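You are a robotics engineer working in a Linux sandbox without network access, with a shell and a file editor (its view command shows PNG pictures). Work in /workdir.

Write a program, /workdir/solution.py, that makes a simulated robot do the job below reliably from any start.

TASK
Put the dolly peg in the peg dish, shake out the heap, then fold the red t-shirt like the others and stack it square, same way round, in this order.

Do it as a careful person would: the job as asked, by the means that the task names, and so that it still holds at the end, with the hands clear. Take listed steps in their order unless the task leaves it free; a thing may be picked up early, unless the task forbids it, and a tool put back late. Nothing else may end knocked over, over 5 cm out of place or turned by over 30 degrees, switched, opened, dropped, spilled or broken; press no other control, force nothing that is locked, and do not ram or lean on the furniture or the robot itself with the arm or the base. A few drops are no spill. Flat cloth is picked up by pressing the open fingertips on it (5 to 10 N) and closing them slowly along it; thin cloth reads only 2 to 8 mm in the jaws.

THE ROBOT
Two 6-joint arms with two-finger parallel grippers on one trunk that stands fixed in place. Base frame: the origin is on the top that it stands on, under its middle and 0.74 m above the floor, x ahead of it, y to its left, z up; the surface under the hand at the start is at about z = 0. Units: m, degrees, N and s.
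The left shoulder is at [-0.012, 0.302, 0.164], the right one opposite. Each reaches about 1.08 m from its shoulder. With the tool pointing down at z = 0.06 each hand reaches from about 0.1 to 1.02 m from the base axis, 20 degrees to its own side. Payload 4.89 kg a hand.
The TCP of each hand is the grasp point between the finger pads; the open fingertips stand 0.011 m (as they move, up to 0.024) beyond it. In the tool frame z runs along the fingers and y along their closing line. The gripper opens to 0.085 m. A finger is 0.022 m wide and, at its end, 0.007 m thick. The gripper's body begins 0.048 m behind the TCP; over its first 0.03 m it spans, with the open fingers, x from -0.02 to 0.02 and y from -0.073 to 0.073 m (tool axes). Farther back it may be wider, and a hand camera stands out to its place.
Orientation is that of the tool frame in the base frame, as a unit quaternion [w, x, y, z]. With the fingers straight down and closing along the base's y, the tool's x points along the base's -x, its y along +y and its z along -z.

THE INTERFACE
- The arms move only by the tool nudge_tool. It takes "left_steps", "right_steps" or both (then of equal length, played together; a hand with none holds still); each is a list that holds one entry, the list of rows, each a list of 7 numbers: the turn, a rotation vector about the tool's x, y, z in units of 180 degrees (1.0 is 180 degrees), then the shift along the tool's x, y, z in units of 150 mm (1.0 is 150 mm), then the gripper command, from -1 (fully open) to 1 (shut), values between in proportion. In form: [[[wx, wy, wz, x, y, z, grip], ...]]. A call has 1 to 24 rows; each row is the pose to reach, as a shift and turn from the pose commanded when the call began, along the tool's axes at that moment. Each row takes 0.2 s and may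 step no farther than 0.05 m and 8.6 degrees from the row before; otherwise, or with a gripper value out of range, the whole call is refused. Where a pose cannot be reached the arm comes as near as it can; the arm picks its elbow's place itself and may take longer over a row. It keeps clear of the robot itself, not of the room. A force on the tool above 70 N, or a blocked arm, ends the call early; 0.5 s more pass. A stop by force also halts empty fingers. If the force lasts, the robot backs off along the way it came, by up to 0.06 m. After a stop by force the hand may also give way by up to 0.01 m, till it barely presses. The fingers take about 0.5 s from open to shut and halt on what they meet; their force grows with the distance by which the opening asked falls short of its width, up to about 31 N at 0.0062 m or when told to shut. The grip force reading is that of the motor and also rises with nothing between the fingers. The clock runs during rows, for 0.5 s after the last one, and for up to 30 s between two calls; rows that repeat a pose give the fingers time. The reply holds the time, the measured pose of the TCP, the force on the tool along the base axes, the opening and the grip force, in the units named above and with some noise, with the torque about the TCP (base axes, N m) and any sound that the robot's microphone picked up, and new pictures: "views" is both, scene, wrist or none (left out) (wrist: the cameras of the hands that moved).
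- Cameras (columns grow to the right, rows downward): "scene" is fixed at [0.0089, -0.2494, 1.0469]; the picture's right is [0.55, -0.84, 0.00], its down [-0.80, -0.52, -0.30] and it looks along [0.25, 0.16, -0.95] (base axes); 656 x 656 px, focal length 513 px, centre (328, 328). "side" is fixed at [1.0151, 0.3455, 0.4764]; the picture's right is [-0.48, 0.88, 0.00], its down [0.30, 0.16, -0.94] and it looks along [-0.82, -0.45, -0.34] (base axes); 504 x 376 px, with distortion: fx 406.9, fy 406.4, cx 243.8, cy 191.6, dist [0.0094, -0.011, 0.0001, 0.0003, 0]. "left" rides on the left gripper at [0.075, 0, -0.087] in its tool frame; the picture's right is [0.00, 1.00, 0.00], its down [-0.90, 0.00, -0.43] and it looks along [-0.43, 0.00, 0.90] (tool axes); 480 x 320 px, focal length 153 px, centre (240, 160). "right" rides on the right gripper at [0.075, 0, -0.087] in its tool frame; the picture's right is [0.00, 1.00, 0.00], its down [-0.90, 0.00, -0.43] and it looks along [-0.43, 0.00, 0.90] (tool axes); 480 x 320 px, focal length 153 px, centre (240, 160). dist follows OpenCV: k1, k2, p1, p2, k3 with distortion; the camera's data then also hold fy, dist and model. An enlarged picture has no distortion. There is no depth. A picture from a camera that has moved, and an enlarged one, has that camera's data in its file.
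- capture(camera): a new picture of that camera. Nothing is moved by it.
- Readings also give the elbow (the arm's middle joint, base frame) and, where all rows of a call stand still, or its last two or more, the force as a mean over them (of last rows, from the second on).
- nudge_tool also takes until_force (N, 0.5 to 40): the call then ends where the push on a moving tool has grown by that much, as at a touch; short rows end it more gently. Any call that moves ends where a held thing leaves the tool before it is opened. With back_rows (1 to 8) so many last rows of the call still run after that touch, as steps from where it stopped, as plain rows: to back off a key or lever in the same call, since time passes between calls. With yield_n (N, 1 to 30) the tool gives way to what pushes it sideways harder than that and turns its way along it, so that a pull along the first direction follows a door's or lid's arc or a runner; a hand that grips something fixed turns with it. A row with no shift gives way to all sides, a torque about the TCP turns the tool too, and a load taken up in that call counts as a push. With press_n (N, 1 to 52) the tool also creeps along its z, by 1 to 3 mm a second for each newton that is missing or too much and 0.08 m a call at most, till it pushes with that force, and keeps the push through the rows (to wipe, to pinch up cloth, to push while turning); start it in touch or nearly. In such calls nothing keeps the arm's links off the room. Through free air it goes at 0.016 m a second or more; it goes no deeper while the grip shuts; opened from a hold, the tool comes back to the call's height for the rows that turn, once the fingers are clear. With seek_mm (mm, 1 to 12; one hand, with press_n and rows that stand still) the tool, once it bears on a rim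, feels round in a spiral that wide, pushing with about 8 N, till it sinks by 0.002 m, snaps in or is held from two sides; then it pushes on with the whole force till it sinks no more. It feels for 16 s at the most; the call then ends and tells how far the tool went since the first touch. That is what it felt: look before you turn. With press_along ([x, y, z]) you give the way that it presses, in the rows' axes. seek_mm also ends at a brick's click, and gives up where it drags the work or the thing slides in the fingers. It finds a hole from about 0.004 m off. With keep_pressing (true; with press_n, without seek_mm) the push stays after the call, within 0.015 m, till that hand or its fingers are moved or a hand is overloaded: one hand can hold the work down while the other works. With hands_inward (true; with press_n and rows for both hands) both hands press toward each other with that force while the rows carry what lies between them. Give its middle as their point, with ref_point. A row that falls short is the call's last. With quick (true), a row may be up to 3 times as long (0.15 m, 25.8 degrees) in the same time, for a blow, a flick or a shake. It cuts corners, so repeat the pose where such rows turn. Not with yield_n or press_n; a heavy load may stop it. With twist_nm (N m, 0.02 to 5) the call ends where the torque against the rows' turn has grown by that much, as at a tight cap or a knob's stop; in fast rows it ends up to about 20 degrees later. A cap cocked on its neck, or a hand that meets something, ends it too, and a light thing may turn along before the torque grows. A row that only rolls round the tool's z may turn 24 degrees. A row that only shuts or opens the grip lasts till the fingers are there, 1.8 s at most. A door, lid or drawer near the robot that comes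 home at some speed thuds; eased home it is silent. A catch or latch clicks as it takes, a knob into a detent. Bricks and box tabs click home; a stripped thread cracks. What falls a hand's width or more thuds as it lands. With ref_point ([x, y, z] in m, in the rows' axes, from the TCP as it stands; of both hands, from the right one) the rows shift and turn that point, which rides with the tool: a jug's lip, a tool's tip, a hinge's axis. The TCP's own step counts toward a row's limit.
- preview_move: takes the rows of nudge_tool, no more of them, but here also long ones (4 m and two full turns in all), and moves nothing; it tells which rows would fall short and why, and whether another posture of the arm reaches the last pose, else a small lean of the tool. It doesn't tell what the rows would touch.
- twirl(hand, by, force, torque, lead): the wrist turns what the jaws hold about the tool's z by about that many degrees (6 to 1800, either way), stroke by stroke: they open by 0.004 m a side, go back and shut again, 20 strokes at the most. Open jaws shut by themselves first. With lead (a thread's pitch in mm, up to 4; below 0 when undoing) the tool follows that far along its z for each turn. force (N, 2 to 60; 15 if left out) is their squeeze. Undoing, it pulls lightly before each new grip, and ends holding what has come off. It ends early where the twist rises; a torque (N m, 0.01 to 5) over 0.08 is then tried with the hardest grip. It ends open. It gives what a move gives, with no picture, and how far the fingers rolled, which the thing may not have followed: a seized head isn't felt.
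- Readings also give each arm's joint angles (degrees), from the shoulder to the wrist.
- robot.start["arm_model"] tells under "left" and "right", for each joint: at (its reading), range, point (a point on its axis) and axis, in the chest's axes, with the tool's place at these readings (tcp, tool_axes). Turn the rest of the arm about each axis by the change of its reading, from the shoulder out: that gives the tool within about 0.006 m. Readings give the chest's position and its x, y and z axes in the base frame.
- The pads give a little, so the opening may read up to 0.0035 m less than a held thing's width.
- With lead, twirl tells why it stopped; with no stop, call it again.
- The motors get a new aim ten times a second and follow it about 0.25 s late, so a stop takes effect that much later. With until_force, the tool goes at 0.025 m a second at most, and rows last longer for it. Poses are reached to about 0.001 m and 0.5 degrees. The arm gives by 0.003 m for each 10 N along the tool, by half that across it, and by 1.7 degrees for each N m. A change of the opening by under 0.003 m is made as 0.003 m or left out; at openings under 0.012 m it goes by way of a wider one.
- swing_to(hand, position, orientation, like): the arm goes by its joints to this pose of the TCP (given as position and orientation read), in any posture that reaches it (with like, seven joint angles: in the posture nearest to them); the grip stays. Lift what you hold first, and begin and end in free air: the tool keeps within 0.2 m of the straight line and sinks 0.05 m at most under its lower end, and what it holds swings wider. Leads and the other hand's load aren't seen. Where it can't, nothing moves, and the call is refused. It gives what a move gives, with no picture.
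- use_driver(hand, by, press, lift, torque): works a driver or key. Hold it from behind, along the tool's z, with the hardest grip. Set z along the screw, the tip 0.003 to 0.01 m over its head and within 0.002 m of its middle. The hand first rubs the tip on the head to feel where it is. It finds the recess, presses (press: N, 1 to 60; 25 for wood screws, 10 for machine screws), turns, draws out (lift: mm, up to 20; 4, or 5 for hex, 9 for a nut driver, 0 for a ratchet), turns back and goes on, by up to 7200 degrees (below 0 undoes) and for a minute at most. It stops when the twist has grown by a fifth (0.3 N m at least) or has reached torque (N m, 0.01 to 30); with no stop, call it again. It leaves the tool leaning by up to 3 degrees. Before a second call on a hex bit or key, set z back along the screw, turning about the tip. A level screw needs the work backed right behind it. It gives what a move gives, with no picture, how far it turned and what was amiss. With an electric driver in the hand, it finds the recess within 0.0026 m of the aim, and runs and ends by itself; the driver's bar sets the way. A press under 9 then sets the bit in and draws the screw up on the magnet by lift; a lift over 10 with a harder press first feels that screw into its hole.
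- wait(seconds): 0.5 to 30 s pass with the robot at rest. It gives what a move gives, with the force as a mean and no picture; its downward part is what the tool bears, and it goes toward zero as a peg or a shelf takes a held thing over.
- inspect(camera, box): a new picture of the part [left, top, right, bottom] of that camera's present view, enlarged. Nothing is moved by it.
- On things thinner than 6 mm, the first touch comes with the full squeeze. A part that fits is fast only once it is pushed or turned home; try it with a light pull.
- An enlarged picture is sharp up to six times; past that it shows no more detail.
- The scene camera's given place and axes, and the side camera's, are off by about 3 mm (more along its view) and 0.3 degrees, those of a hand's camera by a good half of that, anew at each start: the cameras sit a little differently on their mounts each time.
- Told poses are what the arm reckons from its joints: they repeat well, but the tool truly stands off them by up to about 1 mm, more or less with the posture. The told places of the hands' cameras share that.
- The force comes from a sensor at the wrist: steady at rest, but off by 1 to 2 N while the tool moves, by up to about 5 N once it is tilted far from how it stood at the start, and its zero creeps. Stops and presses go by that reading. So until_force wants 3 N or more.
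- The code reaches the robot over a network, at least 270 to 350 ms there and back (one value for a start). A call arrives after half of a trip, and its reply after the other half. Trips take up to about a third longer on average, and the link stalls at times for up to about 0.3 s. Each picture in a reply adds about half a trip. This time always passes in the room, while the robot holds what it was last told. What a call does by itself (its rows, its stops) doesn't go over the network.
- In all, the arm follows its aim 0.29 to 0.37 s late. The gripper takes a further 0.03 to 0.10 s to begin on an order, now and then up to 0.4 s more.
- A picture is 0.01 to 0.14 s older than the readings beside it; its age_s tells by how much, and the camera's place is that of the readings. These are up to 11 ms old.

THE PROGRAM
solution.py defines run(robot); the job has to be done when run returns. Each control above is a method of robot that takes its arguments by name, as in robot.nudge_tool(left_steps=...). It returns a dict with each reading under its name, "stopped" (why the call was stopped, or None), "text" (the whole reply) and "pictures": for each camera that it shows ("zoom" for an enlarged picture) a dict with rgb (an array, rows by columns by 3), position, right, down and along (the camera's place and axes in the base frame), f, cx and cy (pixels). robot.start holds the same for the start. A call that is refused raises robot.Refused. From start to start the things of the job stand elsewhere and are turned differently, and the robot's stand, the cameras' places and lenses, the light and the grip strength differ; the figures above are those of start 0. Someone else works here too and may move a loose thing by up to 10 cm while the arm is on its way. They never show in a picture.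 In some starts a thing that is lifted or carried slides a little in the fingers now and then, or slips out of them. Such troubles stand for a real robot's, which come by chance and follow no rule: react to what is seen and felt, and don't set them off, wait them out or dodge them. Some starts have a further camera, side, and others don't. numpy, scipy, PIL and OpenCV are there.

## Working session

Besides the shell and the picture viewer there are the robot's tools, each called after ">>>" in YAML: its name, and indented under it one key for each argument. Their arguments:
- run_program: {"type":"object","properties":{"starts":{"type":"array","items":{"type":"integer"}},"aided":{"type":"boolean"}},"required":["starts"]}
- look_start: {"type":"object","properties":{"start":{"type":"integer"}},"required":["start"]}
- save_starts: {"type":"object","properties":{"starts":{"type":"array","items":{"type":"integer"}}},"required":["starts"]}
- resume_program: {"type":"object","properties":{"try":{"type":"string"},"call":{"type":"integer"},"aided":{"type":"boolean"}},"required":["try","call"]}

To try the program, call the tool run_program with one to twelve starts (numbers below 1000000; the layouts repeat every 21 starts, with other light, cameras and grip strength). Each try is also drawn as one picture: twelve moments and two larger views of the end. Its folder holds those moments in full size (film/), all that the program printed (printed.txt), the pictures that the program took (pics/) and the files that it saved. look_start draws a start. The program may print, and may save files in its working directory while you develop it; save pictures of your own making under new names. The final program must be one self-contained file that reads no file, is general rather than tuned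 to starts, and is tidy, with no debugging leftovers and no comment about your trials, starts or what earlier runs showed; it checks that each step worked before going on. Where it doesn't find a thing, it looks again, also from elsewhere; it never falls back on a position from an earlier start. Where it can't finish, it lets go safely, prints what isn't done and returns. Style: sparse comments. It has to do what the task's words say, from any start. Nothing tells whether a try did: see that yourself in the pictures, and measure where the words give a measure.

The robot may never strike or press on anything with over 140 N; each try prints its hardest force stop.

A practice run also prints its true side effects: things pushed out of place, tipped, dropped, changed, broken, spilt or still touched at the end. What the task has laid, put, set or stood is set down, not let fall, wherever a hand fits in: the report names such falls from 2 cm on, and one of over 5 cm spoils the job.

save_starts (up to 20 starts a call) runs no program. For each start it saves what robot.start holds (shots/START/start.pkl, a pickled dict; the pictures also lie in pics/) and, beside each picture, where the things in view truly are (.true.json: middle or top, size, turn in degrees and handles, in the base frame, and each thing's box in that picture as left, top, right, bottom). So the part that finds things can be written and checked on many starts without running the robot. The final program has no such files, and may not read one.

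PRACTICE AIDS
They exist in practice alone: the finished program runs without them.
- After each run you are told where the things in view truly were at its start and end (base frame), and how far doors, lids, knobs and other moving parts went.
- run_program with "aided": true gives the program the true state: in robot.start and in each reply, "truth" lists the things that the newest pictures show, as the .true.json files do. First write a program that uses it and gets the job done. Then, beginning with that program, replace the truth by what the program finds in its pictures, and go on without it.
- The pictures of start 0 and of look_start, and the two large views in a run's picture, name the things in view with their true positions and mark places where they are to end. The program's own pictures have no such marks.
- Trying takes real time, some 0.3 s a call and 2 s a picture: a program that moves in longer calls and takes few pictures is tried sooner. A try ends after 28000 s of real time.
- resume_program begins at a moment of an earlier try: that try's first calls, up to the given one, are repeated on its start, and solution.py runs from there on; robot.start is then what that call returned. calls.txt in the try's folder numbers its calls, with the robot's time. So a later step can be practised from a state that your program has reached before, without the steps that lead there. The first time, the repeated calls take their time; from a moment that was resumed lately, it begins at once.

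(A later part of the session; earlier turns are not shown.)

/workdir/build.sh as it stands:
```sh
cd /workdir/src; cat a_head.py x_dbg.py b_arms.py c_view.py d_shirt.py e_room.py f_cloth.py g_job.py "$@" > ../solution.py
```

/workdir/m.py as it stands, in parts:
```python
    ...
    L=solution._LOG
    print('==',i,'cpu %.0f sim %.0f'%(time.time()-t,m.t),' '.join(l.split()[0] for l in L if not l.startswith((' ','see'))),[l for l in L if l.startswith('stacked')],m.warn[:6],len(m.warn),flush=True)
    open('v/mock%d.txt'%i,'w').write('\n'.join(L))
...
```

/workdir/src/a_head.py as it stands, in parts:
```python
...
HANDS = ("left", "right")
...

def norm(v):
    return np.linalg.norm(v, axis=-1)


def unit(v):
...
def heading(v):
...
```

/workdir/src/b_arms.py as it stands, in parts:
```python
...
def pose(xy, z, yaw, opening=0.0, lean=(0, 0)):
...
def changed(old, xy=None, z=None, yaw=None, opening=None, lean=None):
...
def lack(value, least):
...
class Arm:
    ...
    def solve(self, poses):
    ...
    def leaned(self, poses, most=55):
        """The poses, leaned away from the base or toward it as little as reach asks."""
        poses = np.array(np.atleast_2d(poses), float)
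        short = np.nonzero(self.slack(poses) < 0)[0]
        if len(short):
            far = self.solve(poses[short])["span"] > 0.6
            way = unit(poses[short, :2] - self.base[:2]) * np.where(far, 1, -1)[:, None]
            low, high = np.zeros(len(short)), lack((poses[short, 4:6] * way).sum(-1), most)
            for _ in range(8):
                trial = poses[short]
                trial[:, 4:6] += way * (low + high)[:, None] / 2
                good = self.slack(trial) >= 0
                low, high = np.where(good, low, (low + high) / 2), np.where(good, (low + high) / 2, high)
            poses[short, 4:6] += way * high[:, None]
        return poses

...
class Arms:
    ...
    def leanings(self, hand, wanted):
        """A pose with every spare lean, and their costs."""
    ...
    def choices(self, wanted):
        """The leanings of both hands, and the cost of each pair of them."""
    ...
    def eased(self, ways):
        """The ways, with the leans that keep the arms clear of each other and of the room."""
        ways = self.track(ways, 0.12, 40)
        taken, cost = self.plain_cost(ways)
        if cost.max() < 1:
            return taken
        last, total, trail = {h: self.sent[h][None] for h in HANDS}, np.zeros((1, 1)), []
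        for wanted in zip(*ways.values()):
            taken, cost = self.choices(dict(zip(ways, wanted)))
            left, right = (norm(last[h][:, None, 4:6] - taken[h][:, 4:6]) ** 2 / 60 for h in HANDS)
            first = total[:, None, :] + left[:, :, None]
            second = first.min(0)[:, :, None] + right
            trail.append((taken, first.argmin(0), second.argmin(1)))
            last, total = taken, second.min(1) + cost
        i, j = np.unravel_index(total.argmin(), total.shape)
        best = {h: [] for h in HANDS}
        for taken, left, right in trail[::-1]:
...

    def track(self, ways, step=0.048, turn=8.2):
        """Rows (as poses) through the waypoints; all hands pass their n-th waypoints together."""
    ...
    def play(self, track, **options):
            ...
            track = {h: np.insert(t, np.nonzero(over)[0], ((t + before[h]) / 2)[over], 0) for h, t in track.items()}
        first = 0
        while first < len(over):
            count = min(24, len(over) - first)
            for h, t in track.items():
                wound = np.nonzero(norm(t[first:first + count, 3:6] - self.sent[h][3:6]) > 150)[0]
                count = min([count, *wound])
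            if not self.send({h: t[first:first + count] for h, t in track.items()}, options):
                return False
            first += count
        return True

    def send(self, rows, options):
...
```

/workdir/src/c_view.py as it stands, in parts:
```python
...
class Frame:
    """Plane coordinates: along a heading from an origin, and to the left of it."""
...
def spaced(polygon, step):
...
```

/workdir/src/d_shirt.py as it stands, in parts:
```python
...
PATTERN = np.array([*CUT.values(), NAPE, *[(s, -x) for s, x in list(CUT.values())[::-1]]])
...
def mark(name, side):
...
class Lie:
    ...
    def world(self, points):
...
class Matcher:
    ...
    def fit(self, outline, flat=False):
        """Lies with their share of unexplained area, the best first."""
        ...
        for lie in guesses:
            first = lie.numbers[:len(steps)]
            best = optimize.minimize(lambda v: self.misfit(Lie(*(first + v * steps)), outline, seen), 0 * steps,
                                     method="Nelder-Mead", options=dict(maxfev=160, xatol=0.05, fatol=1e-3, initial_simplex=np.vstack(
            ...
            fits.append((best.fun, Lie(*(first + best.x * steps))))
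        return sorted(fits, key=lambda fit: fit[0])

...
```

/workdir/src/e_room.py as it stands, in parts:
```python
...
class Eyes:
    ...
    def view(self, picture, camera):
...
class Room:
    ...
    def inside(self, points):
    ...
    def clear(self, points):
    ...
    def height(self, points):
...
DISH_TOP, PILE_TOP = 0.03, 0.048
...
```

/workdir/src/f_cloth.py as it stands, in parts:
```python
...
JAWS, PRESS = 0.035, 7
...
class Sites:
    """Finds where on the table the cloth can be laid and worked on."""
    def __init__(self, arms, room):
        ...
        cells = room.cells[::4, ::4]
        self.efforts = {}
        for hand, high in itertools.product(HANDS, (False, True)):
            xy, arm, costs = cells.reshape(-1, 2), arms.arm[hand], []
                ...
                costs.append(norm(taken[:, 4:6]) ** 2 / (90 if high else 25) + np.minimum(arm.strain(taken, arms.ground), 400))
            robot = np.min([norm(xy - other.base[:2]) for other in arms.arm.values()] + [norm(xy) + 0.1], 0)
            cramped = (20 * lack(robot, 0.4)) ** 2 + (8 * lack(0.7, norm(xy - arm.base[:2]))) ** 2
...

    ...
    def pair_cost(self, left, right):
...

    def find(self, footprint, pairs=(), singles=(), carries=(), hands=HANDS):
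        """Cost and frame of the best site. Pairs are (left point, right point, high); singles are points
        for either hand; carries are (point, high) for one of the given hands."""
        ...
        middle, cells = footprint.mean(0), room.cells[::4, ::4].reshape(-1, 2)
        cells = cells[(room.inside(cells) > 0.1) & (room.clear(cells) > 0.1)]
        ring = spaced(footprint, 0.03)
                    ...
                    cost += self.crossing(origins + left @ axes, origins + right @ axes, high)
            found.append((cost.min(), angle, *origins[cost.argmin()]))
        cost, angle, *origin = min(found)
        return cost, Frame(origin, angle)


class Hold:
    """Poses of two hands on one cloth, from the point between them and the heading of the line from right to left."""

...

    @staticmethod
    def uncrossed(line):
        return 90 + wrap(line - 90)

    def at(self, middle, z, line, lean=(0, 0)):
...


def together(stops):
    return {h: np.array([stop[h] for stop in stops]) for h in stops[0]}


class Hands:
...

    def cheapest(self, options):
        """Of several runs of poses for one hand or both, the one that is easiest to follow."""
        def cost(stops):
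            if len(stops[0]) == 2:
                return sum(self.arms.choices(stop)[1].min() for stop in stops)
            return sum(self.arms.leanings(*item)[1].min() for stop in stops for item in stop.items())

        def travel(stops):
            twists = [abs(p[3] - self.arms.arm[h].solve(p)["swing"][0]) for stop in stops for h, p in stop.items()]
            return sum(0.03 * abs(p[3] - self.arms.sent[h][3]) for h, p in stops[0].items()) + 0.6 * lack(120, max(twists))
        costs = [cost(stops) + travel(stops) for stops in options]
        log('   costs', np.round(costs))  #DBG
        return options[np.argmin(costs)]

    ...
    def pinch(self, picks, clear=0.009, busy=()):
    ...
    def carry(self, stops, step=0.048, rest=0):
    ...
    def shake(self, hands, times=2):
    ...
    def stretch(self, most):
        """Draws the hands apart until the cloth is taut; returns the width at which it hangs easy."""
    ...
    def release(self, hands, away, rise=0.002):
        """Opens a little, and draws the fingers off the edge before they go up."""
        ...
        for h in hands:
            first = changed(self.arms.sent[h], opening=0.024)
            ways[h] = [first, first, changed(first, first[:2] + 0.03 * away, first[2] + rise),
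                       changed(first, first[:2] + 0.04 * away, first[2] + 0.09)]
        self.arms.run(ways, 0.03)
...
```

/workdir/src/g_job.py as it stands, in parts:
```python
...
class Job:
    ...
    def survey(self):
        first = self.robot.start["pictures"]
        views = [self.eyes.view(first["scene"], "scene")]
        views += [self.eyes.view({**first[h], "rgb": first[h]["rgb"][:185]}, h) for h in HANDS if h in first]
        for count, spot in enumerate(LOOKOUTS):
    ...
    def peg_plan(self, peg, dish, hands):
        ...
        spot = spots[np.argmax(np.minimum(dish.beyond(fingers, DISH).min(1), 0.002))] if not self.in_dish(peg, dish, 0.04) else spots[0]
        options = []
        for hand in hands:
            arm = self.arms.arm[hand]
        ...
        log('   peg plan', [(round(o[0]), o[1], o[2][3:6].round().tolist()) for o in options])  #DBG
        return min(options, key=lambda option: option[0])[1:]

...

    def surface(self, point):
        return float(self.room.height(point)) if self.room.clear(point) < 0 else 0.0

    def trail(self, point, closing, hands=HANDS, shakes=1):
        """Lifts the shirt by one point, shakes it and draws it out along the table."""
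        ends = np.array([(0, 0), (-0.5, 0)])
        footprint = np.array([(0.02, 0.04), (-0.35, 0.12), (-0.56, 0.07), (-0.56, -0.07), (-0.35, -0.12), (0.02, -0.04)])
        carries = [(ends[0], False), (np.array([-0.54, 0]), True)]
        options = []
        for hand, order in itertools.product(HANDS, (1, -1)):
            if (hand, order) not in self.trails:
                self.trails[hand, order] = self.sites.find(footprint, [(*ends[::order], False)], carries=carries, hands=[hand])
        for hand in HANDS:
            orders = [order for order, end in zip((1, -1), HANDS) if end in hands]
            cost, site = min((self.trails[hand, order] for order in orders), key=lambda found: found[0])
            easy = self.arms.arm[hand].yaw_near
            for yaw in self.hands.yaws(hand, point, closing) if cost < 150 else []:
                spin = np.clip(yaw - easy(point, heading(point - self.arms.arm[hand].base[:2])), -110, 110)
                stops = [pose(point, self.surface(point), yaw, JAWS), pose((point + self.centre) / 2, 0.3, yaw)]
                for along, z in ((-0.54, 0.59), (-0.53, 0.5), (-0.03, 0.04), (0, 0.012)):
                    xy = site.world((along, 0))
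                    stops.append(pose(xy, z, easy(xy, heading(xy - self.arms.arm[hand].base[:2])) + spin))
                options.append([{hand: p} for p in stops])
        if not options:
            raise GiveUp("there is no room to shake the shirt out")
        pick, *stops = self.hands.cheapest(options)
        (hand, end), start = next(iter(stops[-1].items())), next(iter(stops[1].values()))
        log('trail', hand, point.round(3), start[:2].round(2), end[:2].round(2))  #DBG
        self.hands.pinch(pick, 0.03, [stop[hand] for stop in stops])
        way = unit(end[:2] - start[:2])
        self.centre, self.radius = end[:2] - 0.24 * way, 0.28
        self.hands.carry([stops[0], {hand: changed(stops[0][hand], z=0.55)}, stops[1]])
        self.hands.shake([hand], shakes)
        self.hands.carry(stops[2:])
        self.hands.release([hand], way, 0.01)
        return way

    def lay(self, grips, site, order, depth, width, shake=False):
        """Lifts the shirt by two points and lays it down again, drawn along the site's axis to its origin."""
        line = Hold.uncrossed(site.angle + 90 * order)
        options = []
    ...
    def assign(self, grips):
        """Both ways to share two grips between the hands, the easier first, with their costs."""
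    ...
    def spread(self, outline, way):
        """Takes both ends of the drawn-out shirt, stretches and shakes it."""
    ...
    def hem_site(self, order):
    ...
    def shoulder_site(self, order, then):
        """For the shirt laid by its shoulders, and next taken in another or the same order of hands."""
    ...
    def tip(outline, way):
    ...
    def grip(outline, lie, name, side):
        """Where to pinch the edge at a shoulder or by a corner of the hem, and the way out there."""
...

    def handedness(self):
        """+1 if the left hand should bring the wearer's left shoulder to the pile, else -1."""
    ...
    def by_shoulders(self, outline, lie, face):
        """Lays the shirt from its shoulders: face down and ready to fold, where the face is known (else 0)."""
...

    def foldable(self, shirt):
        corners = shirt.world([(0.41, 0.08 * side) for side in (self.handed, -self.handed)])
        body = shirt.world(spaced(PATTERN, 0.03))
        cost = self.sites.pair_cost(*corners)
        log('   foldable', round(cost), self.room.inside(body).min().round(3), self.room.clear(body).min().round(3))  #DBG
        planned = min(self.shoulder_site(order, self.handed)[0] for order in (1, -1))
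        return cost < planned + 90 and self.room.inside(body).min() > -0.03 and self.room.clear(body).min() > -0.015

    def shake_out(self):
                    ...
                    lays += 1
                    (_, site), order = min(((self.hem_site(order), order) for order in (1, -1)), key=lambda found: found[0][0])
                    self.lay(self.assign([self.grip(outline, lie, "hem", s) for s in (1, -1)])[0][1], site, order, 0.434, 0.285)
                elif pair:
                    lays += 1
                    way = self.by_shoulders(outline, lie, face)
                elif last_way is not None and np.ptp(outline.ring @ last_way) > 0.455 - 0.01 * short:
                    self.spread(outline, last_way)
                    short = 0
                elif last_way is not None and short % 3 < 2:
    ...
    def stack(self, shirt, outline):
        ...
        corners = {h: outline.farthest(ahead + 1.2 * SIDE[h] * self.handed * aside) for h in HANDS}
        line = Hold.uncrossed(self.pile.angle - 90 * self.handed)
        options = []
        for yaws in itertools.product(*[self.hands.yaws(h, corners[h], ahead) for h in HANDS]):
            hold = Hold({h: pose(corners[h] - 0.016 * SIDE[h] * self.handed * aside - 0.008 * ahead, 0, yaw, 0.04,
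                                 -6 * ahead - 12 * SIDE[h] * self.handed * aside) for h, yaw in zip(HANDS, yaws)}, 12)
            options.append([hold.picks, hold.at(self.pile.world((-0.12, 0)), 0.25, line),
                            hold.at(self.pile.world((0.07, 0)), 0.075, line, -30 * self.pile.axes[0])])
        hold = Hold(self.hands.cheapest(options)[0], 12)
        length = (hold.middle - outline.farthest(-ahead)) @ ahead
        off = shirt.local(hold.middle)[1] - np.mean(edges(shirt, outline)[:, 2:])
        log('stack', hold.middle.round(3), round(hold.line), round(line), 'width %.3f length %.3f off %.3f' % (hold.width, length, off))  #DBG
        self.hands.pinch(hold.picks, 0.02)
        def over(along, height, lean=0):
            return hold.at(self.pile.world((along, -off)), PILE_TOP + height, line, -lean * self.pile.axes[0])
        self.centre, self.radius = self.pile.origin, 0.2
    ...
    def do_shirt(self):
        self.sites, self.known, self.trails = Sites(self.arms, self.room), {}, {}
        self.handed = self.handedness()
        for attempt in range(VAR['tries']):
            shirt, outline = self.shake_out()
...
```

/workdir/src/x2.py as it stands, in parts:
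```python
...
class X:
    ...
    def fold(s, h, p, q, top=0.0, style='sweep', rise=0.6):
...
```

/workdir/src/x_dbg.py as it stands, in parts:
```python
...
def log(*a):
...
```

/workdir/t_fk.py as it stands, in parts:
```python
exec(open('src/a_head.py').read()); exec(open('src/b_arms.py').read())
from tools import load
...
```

```bash
cd /workdir; sed -i 's/far = self.solve(poses\[short\])\["span"\] > 0.6/far = self.solve(poses[short])["span"] > self.FARTHEST/' src/b_arms.py; sh build.sh; grep -v "^see\|fit\|score" v/mock0.txt | tail -n +6 | cut -c1-170; grep -v "^see\|fit\|score" v/mock5.txt | tail -n +6| cut -c1-170
```

```text
handedness [291. 435.]
   costs [30. 35.  0. 19.]
trail right [ 0.386 -0.457] [ 0.49 -0.51] [0.56 0.02]
   pinched {'right': ([0.386, -0.457, 0.001], [7.0, 0.0, 0.0], 0.003)}
spread 0 [5, 1]
   costs [23. 18. 11. 17.]
lay [ 0.53 -0.21] 82 0.424 -> [ 0.36 -0.27] 195.0 -1
   pinched {'left': ([0.555, 0.004, 0.001], [-100.0, 0.0, 0.0], 0.003), 'right': ([0.496, -0.415, 0.001], [-100.0, 0.0, 0.0], 0.003)}
   STOP the force on the tool changed by as much as was asked [] {'left': ([0.61, 0.08, 0.39, -77.14, 0.0, 0.0, 0.0], [0.63, 0.03, 0.4, -77.14, 0.0, 0.0, 0.0]), 'right': 
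   stretched 0.426
   costs [  2.   7. 239. 244.]
lay [ 0.49 -0.09] 146 0.25 -> [ 0.67 -0.03] 30.0 1
   pinched {'left': ([0.389, -0.022, 0.001], [-9.0, 0.0, 0.0], 0.003), 'right': ([0.597, -0.16, 0.001], [-57.0, 0.0, 0.0], 0.003)}
   neckline 0.216
   plans [(21, -1), (54, 1), (79, 1)] 14
   costs [  5.  21. 813. 817.]
lay [ 0.66 -0.03] 120 0.248 -> [ 0.45 -0.25] 255.0 -1
   pinched {'left': ([0.601, 0.077, 0.001], [-36.0, 0.0, 0.0], 0.003), 'right': ([0.724, -0.139, 0.001], [-85.0, 0.0, 0.0], 0.003)}
   neckline 0.000
   foldable 2 0.049 0.02
   costs [ 4. 18.  1.  4.]
fold 1 right [0.308 0.219]
   pinched {'right': ([0.674, -0.226, 0.001], [-83.0, 0.0, 0.0], 0.003)}
   edges [[0.069, 0.078, 0.088, 0.093, 0.099], [-0.158, -0.157, -0.157, -0.221, -0.209]]
   costs [ 1.  4.  5. 53.]
fold -1 left [ 0.307 -0.218]
   pinched {'left': ([0.264, -0.116, 0.001], [51.0, 0.0, 0.0], 0.003)}
   edges [[0.07, 0.078, 0.087, 0.093, 0.102], [-0.07, -0.078, -0.088, -0.094, -0.103]]
   costs [2953.  688. 4783. 2589.]
stack [ 0.447 -0.25 ] -15 264 width 0.175 length 0.391 off -0.000
   pinched {'left': ([0.532, -0.273, 0.001], [-195.0, -8.0, 5.0], 0.003), 'right': ([0.362, -0.227, 0.001], [-15.0, 9.0, 0.0], 0.003)}
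stacked [-0.001  0.002 -0.006  0.001] collar 0.208 fill 0.93
handedness [16. 39.]
   costs [   5.   22. 1052. 1066.]
trail left [0.683 0.573] [0.58 0.69] [0.58 0.15]
   pinched {'left': ([0.683, 0.573, 0.001], [-8.0, 0.0, 0.0], 0.003)}
spread 1 [9, 27]
   costs [19.  7. 15. 13.]
lay [0.58 0.39] 89 0.428 -> [0.67 0.43] 0.0 1
   pinched {'left': ([0.588, 0.602, 0.001], [104.0, 0.0, 0.0], 0.003), 'right': ([0.581, 0.174, 0.001], [90.0, 0.0, 0.0], 0.003)}
   STOP the force on the tool changed by as much as was asked [] {'left': ([0.33, 0.7, 0.39, 105.04, 0.0, 0.0, 0.0], [0.33, 0.65, 0.4, 105.04, 0.0, 0.0, 0.0]), 'right': (
   stretched 0.43
   costs [ 349.  700. 2652. 3003.]
lay [0.5  0.52] 48 0.25 -> [-0.17  0.03] 0.0 1
   pinched {'left': ([0.587, 0.609, 0.001], [23.0, 0.0, 0.0], 0.003), 'right': ([0.42, 0.423, 0.001], [73.0, 2.0, 6.0], 0.003)}
   neckline 0.215
   plans [(164, -1), (201, 1), (484, 1)] 26
   costs [ 381.   25. 1977. 1658.]
lay [-0.18  0.03] 90 0.249 -> [0.36 0.48] 165.0 -1
   pinched {'left': ([-0.18, 0.155, 0.001], [-67.0, 0.0, 0.0], 0.003), 'right': ([-0.182, -0.094, 0.001], [67.0, 0.0, 0.0], 0.003)}
   neckline 0.001
   foldable 106 0.071 0.03
   costs [300.   7.  21.   8.]
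fold 1 left [0.309 0.219]
   pinched {'left': ([0.385, 0.256, 0.001], [8.0, 0.0, 0.0], 0.003)}
   edges [[0.072, 0.079, 0.088, 0.095, 0.1], [-0.158, -0.157, -0.156, -0.222, -0.211]]
   costs [  1.   4. 585. 589.]
fold -1 left [ 0.307 -0.219]
   pinched {'left': ([0.494, 0.667, 0.001], [-39.0, 0.0, 0.0], 0.003)}
   edges [[0.071, 0.079, 0.087, 0.093, 0.101], [-0.073, -0.079, -0.089, -0.095, -0.103]]
   costs [ 451. 2681. 2104. 4275.]
stack [0.359 0.483] 255 43 width 0.173 length 0.394 off -0.000
   pinched {'left': ([0.337, 0.4, 0.001], [75.0, -6.0, 12.0], 0.003), 'right': ([0.38, 0.566, 0.001], [75.0, 15.0, 35.0], 0.003)}
stacked [-0.001  0.001 -0.006  0.001] collar 0.208 fill 0.93
```

```bash
cd /workdir; python - <<'E'
s=open('src/f_cloth.py').read()
s=s.replace('''        """Cost and frame of the best site. Pairs''','''        """Cost and frame of the best site at each heading. Pairs''')
s=s.replace('''        cells = cells[(room.inside(cells) > 0.1) & (room.clear(cells) > 0.1)]''','''        cells = cells[(room.inside(cells) > 0.1) & (room.clear(cells) > 0.1) & (cells[:, 0] > 0.25)]''')
s=s.replace('''            found.append((cost.min(), angle, *origins[cost.argmin()]))
        cost, angle, *origin = min(found)
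        return cost, Frame(origin, angle)
''','''            found.append((cost.min(), Frame(origins[cost.argmin()], angle)))
        return found
''')
s=s.replace('''    def find(self, footprint''','''    def winding(self, first, second):
        """The cost, for the wrists, of bringing the hands from one pair of points (left, right) to another."""
        turns = [Hold.uncrossed(heading(pair[0] - pair[1])) - heading(pair - self.bases) for pair in map(np.array, (first, second))]
        return (0.02 * lack(115, np.abs(turns[1] - turns[0])) ** 2).sum()

    def find(self, footprint''')
s=s.replace('''        self.efforts = {}
''','''        self.bases, self.efforts = np.array([arms.arm[h].base[:2] for h in HANDS]), {}
''')
s=s.replace('''np.min([norm(xy - other.base[:2]) for other in arms.arm.values()] + [norm(xy) + 0.1], 0)''','''np.minimum(norm(xy[:, None] - self.bases).min(1), norm(xy) + 0.1)''')
s=s.replace('''    def cheapest(self, options):
        """Of several runs of poses for one hand or both, the one that is easiest to follow."""
        def cost(stops):
            if len(stops[0]) == 2:
                return sum(self.arms.choices(stop)[1].min() for stop in stops)
            return sum(self.arms.leanings(*item)[1].min() for stop in stops for item in stop.items())

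        def travel(stops):
            twists = [abs(p[3] - self.arms.arm[h].solve(p)["swing"][0]) for stop in stops for h, p in stop.items()]
            return sum(0.03 * abs(p[3] - self.arms.sent[h][3]) for h, p in stops[0].items()) + 0.6 * lack(120, max(twists))
        costs = [cost(stops) + travel(stops) for stops in options]
''','''    def cost(self, stops):
        """How hard a run of poses for one hand or both is to follow."""
        twists = [abs(p[3] - self.arms.arm[h].solve(p)["swing"][0]) for stop in stops for h, p in stop.items()]
        cost = sum(0.03 * abs(p[3] - self.arms.sent[h][3]) for h, p in stops[0].items()) + 0.6 * lack(120, max(twists))
        if len(stops[0]) == 2:
            return cost + sum(self.arms.choices(stop)[1].min() for stop in stops)
        return cost + sum(self.arms.leanings(*item)[1].min() for stop in stops for item in stop.items())

    def cheapest(self, options):
        costs = [self.cost(stops) for stops in options]
''')
open('src/f_cloth.py','w').write(s)

s=open('src/g_job.py').read()
a=s.index('    def surface(self'); b=s.index('    @staticmethod\n    def tip(')
s=s[:a]+'''    def surface(self, point):
        return float(self.room.height(point)) if self.room.clear(point) < 0 else 0.0

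    def plan_sites(self):
        """For each way to lay the shirt and each order of the hands (+1: left hand on the left), the sites at all headings."""
        sites = self.sites = Sites(self.arms, self.room)
        self.handed, self.places = self.handedness(), {}
        streak = np.array([(0.02, 0.04), (-0.35, 0.12), (-0.56, 0.07), (-0.56, -0.07), (-0.35, -0.12), (0.02, -0.04)])
        wedge = np.array([(0.02, 0.25), (-0.32, 0.13), (-0.32, -0.13), (0.02, -0.25)])
        back = mark("shoulder", 0)
        for order in (1, -1):
            for hand in HANDS:
                self.places[hand, order] = sites.find(streak, [(*np.array([(0, 0), (-0.5, 0)])[::order], False)], hands=[hand],
                                                      carries=[(np.zeros(2), False), (np.array([-0.54, 0]), True)])

            def laid(width, depth):
                return [(*abreast(0, width, order), False), (*abreast(-depth - 0.04, width, order), True)]
            aslant = [(*np.array([(-0.25, -0.05 * side), (-0.08, 0.14 * side)])[::-order * side], False) for side in (1, -1)]
            self.places["ends", order] = sites.find(wedge, laid(0.48, 0.3) + aslant)
            self.places["hem", order] = sites.find(PATTERN * (-1, 1), laid(0.285, 0.434) + [(*abreast(-0.394, 0.256, order), False)])
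            reached = [mark(name, side) - back for name in ("tip", "hem") for side in (1, -1)]
            footprint = np.vstack([PATTERN, (-0.03, -0.159), (-0.03, 0.159)]) - back
            for then in (1, -1):
                self.places["shoulder", order, then] = sites.find(footprint, laid(0.256, 0.394) + [(*abreast(0, 0.16, then), False)], reached)

    def site(self, kind, order, pair, then=None, last=False):
        """Cost and frame of the best site to which the hands can turn from a pair of points, and if last, on to the pile."""
        def cost(found):
            extra = 0 if pair is None else self.sites.winding(pair, found[1].world(abreast(0, 0.25, order)))
            if last:
                extra += self.sites.winding(found[1].world(abreast(0, 0.16, then)), self.pile.world(abreast(0, 0.16, -then)))
            return found[0] + extra, found[1]
        return min(map(cost, self.places[(kind, order, then) if then else (kind, order)]), key=first)

    def trail(self, point, closing, orders=(1, -1), shakes=1):
        """Lifts the shirt by one point, shakes it and draws it out along the table."""
        options, extras = [], []
        for hand in HANDS:
            cost, site = min((self.site(hand, order, None) for order in orders), key=first)
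            arm = self.arms.arm[hand]
            for yaw in self.hands.yaws(hand, point, closing):
                spots = np.vstack([(point + self.centre) / 2, site.world([(-0.54, 0), (-0.53, 0), (-0.03, 0), (0, 0)])])
                spin = np.clip(yaw - heading(point - arm.base[:2]), -90, 90)
                stops = pose(spots, [0.3, 0.59, 0.5, 0.04, 0.012], heading(spots - arm.base[:2]) + spin)
                options.append([{hand: p} for p in (pose(point, self.surface(point), yaw, JAWS), *stops)])
                extras.append(cost)
        pick, *stops = self.hands.cheapest(options, extras)
        hand, = pick
        end, way = stops[-1][hand][:2], unit(stops[-1][hand][:2] - stops[1][hand][:2])
        log('trail', hand, point.round(3), stops[1][hand][:2].round(2), end.round(2))  #DBG
        self.hands.pinch(pick, 0.03, [stop[hand] for stop in stops])
        self.centre, self.radius = end - 0.24 * way, 0.28
        self.hands.carry([stops[0], {hand: changed(stops[0][hand], z=0.55)}, stops[1]])
        self.hands.shake([hand], shakes)
        self.hands.carry(stops[2:])
        self.hands.release([hand], way, 0.01)
        return way

    def lay(self, grips, site, order, depth, width, shake=False):
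        """Lifts the shirt by two points and lays it down again, drawn along the site's axis to its origin."""
        line = Hold.uncrossed(site.angle + 90 * order)
        options = []
        for yaws in itertools.product(*[self.hands.yaws(h, *grip) for h, grip in zip(HANDS, grips)]):
            hold = Hold({h: pose(grip[0], self.surface(grip[0]), yaw, JAWS) for h, grip, yaw in zip(HANDS, grips, yaws)})
            hold.width = width
            options.append([hold.picks, hold.at(site.world((-depth, 0)), depth, line), hold.at(site.origin, 0.013, line)])
        hold = Hold(self.hands.cheapest(options)[0])
        top, start = depth + 0.045 + 0.05 * shake, site.world((-depth - 0.04, 0))
        log('lay', hold.middle.round(2), round(hold.line), round(hold.width, 3), '->', site.origin.round(2), site.angle, order, round(line))  #DBG
        self.hands.pinch(hold.picks, 0.025 if shake else 0.012)
        over = (hold.middle + self.centre) / 2
        self.centre, self.radius = site.world((0.02 - depth / 2, 0)), 0.3
        self.hands.carry([hold.at(hold.middle, 0.04, hold.line), hold.at(over, top - 0.08, hold.line), hold.at(start, top, line)],
                         rest=2 * (not shake))
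        if hold.width < width - 0.015:
            hold.width = self.hands.stretch(width + 0.01)
            log('   stretched', round(hold.width, 3))  #DBG
            self.hands.carry([hold.at(start, top, line)])
        if shake:
            self.hands.shake(HANDS)
        self.hands.carry([hold.at(start, depth + 0.02, line), hold.at(start + 0.012 * site.axes[0], depth - 0.04, line),
                          hold.at(site.world((-0.035, 0)), 0.03, line), hold.at(site.origin, 0.013, line)], rest=1)
        self.hands.release(HANDS, site.axes[0])

    def shares(self, grips):
        """Both ways to share two grips between the hands: cost, grips (left, right), their points, and +1 if as given."""
        for kept in (1, -1):
            pair = np.array([point for point, _ in grips[::kept]])
            yield self.sites.pair_cost(*pair), grips[::kept], pair, kept

    def lay_anyhow(self, grips, kind, depth, width):
        plans = []
        for (cost, share, pair, _), order in itertools.product(self.shares(grips), (1, -1)):
            hopeful = kind == "shoulder" and order == self.handed
            more, site = self.site(kind, order, pair, order if kind == "shoulder" else None, hopeful)
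            plans.append((cost + more - 15 * hopeful, share, site, order))
        log(kind, [round(p[0]) for p in plans])  #DBG
        self.lay(*min(plans, key=first)[1:], depth, width, shake=kind == "ends")

'''+s[b:]
a=s.index('    def handedness(self'); b=s.index('    def foldable')
s=s[:a]+'''    def over_pile(self, hold, handed, along, height, lean=0, aside=0):
        line = Hold.uncrossed(self.pile.angle - 90 * handed)
        return hold.at(self.pile.world((along, aside)), PILE_TOP + height, line, -lean * self.pile.axes[0])

    def stacking_stops(self, hold, handed):
        return [self.over_pile(hold, handed, *stop) for stop in ((0.09, 0.43), (-0.13, 0.18), (0.065, 0.027, 30))]

    def handedness(self):
        """+1 if the left hand had better bring the wearer's left shoulder to the pile, else -1."""
        costs = {}
        for handed, flips in itertools.product((1, -1), itertools.product((0, 1), repeat=2)):
            spots = self.pile.world(abreast(0, 0.16, -handed))
            picks = {h: pose(spot, 0, self.hands.yaws(h, spot, self.pile.axes[0])[flip]) for h, spot, flip in zip(HANDS, spots, flips)}
            costs[handed, flips] = self.hands.cost(self.stacking_stops(Hold(picks, 12), handed))
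        log('handedness', np.round(list(costs.values())))  #DBG
        return min(costs, key=costs.get)[0]

    def turn_face_down(self, outline, lie, face):
        """Lays the shirt, whose upper face is known, a step nearer to lying ready to fold."""
        wanted, plans = self.handed, []
        direct = self.site("shoulder", wanted, None, wanted, True)[0]
        for cost, share, pair, kept in self.shares([self.grip(outline, lie, "shoulder", side) for side in (1, -1)]):
            order = -face * kept
            more, site = self.site("shoulder", order, pair, wanted, True)
            plans.append((cost + more, share, site, order))
            for other in (1, -1) if order != wanted else ():
                more, site = self.site("shoulder", other, pair, -other)
                plans.append((cost + more + direct + 25, share, site, other))
        cost, *plan = min(plans, key=first)
        log('facing', face, [(round(p[0]), p[3]) for p in plans], round(direct))  #DBG
        if cost < direct + 200:
            return self.lay(*plan, 0.394, 0.256)
        side = int(self.rng.choice((1, -1)))
        return self.trail(*self.grip(outline, lie, "hem", side), [-face * side * wanted])

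'''+s[b:]
s=s.replace('''        corners = shirt.world([(0.41, 0.08 * side) for side in (self.handed, -self.handed)])
        body = shirt.world(spaced(PATTERN, 0.03))
        cost = self.sites.pair_cost(*corners)
''','''        corners, body = shirt.world(abreast(0.4, 0.16, self.handed)), shirt.world(spaced(PATTERN, 0.03))
        cost = self.sites.pair_cost(*corners) + self.sites.winding(corners, self.pile.world(abreast(0, 0.16, -self.handed)))
''')
s=s.replace('''        planned = min(self.shoulder_site(order, self.handed)[0] for order in (1, -1))
        return cost < planned + 90 and''','''        planned = self.site("shoulder", self.handed, None, self.handed, True)[0]
        return cost < planned + 100 and''')
s=s.replace('''                    (_, site), order = min(((self.hem_site(order), order) for order in (1, -1)), key=lambda found: found[0][0])
                    self.lay(self.assign([self.grip(outline, lie, "hem", s) for s in (1, -1)])[0][1], site, order, 0.434, 0.285)
                elif pair:
                    lays += 1
                    way = self.by_shoulders(outline, lie, face)
''','''                    self.lay_anyhow([self.grip(outline, lie, "hem", s) for s in (1, -1)], "hem", 0.434, 0.285)
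                elif pair and face:
                    lays += 1
                    way = self.turn_face_down(outline, lie, face)
                elif pair:
                    self.lay_anyhow([self.grip(outline, lie, "shoulder", s) for s in (1, -1)], "shoulder", 0.394, 0.256)
''')
s=s.replace('''                    self.spread(outline, last_way)
''','''                    self.lay_anyhow([self.tip(outline, last_way * end) for end in (1, -1)], "ends", 0.3, 0.52)
''')
s=s.replace('''        line = Hold.uncrossed(self.pile.angle - 90 * self.handed)
        options = []
''','''        options = []
''')
s=s.replace('''            options.append([hold.picks, hold.at(self.pile.world((-0.12, 0)), 0.25, line),
                            hold.at(self.pile.world((0.07, 0)), 0.075, line, -30 * self.pile.axes[0])])
''','''            options.append([hold.picks, *self.stacking_stops(hold, self.handed)])
''')
s=s.replace("round(hold.line), round(line), 'width","round(hold.line), 'width")
s=s.replace('''            return hold.at(self.pile.world((along, -off)), PILE_TOP + height, line, -lean * self.pile.axes[0])''','''            return self.over_pile(hold, self.handed, along, height, lean, -off)''')
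s=s.replace('''        self.sites, self.known, self.trails = Sites(self.arms, self.room), {}, {}
        self.handed = self.handedness()
''','''        self.plan_sites()
''')
s=s.replace("key=lambda option: option[0]","key=first")
s=s.replace('''        first = self.robot.start["pictures"]
        views = [self.eyes.view(first["scene"], "scene")]
        views += [self.eyes.view({**first[h], "rgb": first[h]["rgb"][:185]}, h) for h in HANDS if h in first]''','''        given = self.robot.start["pictures"]
        views = [self.eyes.view(given["scene"], "scene")]
        views += [self.eyes.view({**given[h], "rgb": given[h]["rgb"][:185]}, h) for h in HANDS if h in given]''')
open('src/g_job.py','w').write(s)
s=open('src/f_cloth.py').read()
s=s.replace('''    def cheapest(self, options):
        costs = [self.cost(stops) for stops in options]''','''    def cheapest(self, options, extras=0):
        costs = np.add([self.cost(stops) for stops in options], extras)''')
s=s.replace('''def together(stops)''','''def abreast(along, width, order):
    """Two points side by side in a frame, the left hand's first; with order +1 it is the left one."""
    return np.array([(along, order * width / 2), (along, -order * width / 2)])


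def together(stops)''')
s=s.replace('''            first = changed(self.arms.sent[h], opening=0.024)
            ways[h] = [first, first, changed(first, first[:2] + 0.03 * away, first[2] + rise),
                       changed(first, first[:2] + 0.04 * away, first[2] + 0.09)]''','''            here = changed(self.arms.sent[h], opening=0.024)
            ways[h] = [here, here, changed(here, here[:2] + 0.03 * away, here[2] + rise),
                       changed(here, here[:2] + 0.04 * away, here[2] + 0.09)]''')
open('src/f_cloth.py','w').write(s)
s=open('src/b_arms.py').read()
s=s.replace('''            first = total[:, None, :] + left[:, :, None]
            second = first.min(0)[:, :, None] + right
            trail.append((taken, first.argmin(0), second.argmin(1)))
            last, total = taken, second.min(1) + cost''','''            by_left = total[:, None, :] + left[:, :, None]
            by_both = by_left.min(0)[:, :, None] + right
            trail.append((taken, by_left.argmin(0), by_both.argmin(1)))
            last, total = taken, by_both.min(1) + cost''')
s=s.replace('''        first = 0
        while first < len(over):
            count = min(24, len(over) - first)
            for h, t in track.items():
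                wound = np.nonzero(norm(t[first:first + count, 3:6] - self.sent[h][3:6]) > 150)[0]
                count = min([count, *wound])
            if not self.send({h: t[first:first + count] for h, t in track.items()}, options):
                return False
            first += count''','''        row = 0
        while row < len(over):
            count = min(24, len(over) - row)
            for h, t in track.items():
                wound = np.nonzero(norm(t[row:row + count, 3:6] - self.sent[h][3:6]) > 150)[0]
                count = min([count, *wound])
            if not self.send({h: t[row:row + count] for h, t in track.items()}, options):
                return False
            row += count''')
open('src/b_arms.py','w').write(s)
s=open('src/a_head.py').read()
s=s.replace('''def norm(v):''','''def first(items):
    return items[0]


def norm(v):''')
open('src/a_head.py','w').write(s)
s=open('src/d_shirt.py').read()
s=s.replace("first = lie.numbers","guess = lie.numbers").replace("(first + ","(guess + ").replace("key=lambda fit: fit[0]","key=first")
open('src/d_shirt.py','w').write(s)
E
sed -i 's/m.warn\[:6\],len(m.warn)/m.warn[:2],sorted(set(w[1][:9] for w in m.warn)),len(m.warn)/; s/,\[l for l in L if l.startswith(.stacked.)\]/,[l for l in L if l.startswith("hande")]/' m.py
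sh build.sh; (OMP_NUM_THREADS=1 timeout 570 python m.py 0,2,4,5,21,26,47,8,10,29 q > v/o1.txt 2>&1 &  OMP_NUM_THREADS=1 timeout 570 python m.py 11,31,14,15,17,20,41,42,62,23 q > v/o2.txt 2>&1; wait); cat v/o1.txt v/o2.txt | cut -c1-420
```

```text
== 0 cpu 16 sim 178 handedness trail ends lay shoulder lay fold fold stack stacked ['handedness [179.  50. 309. 210. 111.  26. 129.  62.]'] [] [] 0
== 2 cpu 15 sim 175 handedness trail ends lay shoulder lay fold fold stack stacked ['handedness [  9. 119.  15. 116.  28. 157.  33. 163.]'] [] [] 0
== 4 cpu 15 sim 183 handedness trail ends lay shoulder lay fold fold stack stacked ['handedness [ 12.  71.  15.  71.  42. 112.  60. 157.]'] [] [] 0
== 5 cpu 18 sim 231 handedness trail ends lay shoulder lay facing lay facing lay fold fold stack stacked ['handedness [  2. 344.  17. 349.   9. 371.  21. 377.]'] [] [] 0
== 21 cpu 17 sim 208 handedness trail trail ends lay shoulder lay fold fold stack stacked ['handedness [179.  51. 311. 212. 111.  26. 128.  63.]'] [] [] 0
== 26 cpu 15 sim 177 handedness trail ends lay shoulder lay fold fold stack stacked ['handedness [  2. 348.  15. 352.   9. 376.  19. 379.]'] [] [] 0
Traceback (most recent call last):
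  File "/workdir/m.py", line 7, in <module>
    m=Mock(i,layout(i),verbose=solution.VAR['print']); t=time.time()
  File "/workdir/mock.py", line 43, in __init__
    st=load(i); s.rng=np.random.default_rng(seed+i); s.lay=lay; s.t=0; s.n=0; s.warn=[]; s.verbose=verbose; s.cloth_t=0
  File "/workdir/tools.py", line 2, in load
    def load(i): return pickle.load(open(f'shots/{i}/start.pkl','rb'))
                                    ~~~~^^^^^^^^^^^^^^^^^^^^^^^^^^^^^
FileNotFoundError: [Errno 2] No such file or directory: 'shots/47/start.pkl'
== 11 cpu 16 sim 197 handedness trail trail ends lay shoulder lay fold fold stack stacked ['handedness [  5.  15.   5.   7. 111.  80.  95.  80.]'] [] [] 0
== 31 cpu 17 sim 231 handedness trail trail ends lay shoulder lay facing lay fold fold stack stacked ['handedness [ 18. 123.  20. 124. 118. 214.  77. 172.]'] [] [] 0
== 14 cpu 15 sim 212 handedness trail trail ends lay shoulder lay fold fold stack stacked ['handedness [ 15.  93.  20.  94.  44. 121.  59. 165.]'] [] [] 0
== 15 cpu 16 sim 211 handedness trail trail ends lay shoulder lay fold fold stack stacked ['handedness [ 15. 202.  19. 203.  39. 207.  40. 189.]'] [] [] 0
== 17 cpu 16 sim 222 handedness trail trail ends lay shoulder lay fold fold stack stacked ['handedness [ 14. 189.  18. 192.  42. 211.  39. 186.]'] [] [] 0
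== 20 cpu 16 sim 168 handedness trail ends lay shoulder lay fold fold stack stacked ['handedness [  3. 231.  17. 234.  16. 279.  22. 282.]'] [] [] 0
Traceback (most recent call last):
  File "/workdir/m.py", line 7, in <module>
    m=Mock(i,layout(i),verbose=solution.VAR['print']); t=time.time()
  File "/workdir/mock.py", line 43, in __init__
    st=load(i); s.rng=np.random.default_rng(seed+i); s.lay=lay; s.t=0; s.n=0; s.warn=[]; s.verbose=verbose; s.cloth_t=0
  File "/workdir/tools.py", line 2, in load
    def load(i): return pickle.load(open(f'shots/{i}/start.pkl','rb'))
                                    ~~~~^^^^^^^^^^^^^^^^^^^^^^^^^^^^^
FileNotFoundError: [Errno 2] No such file or directory: 'shots/41/start.pkl'
```

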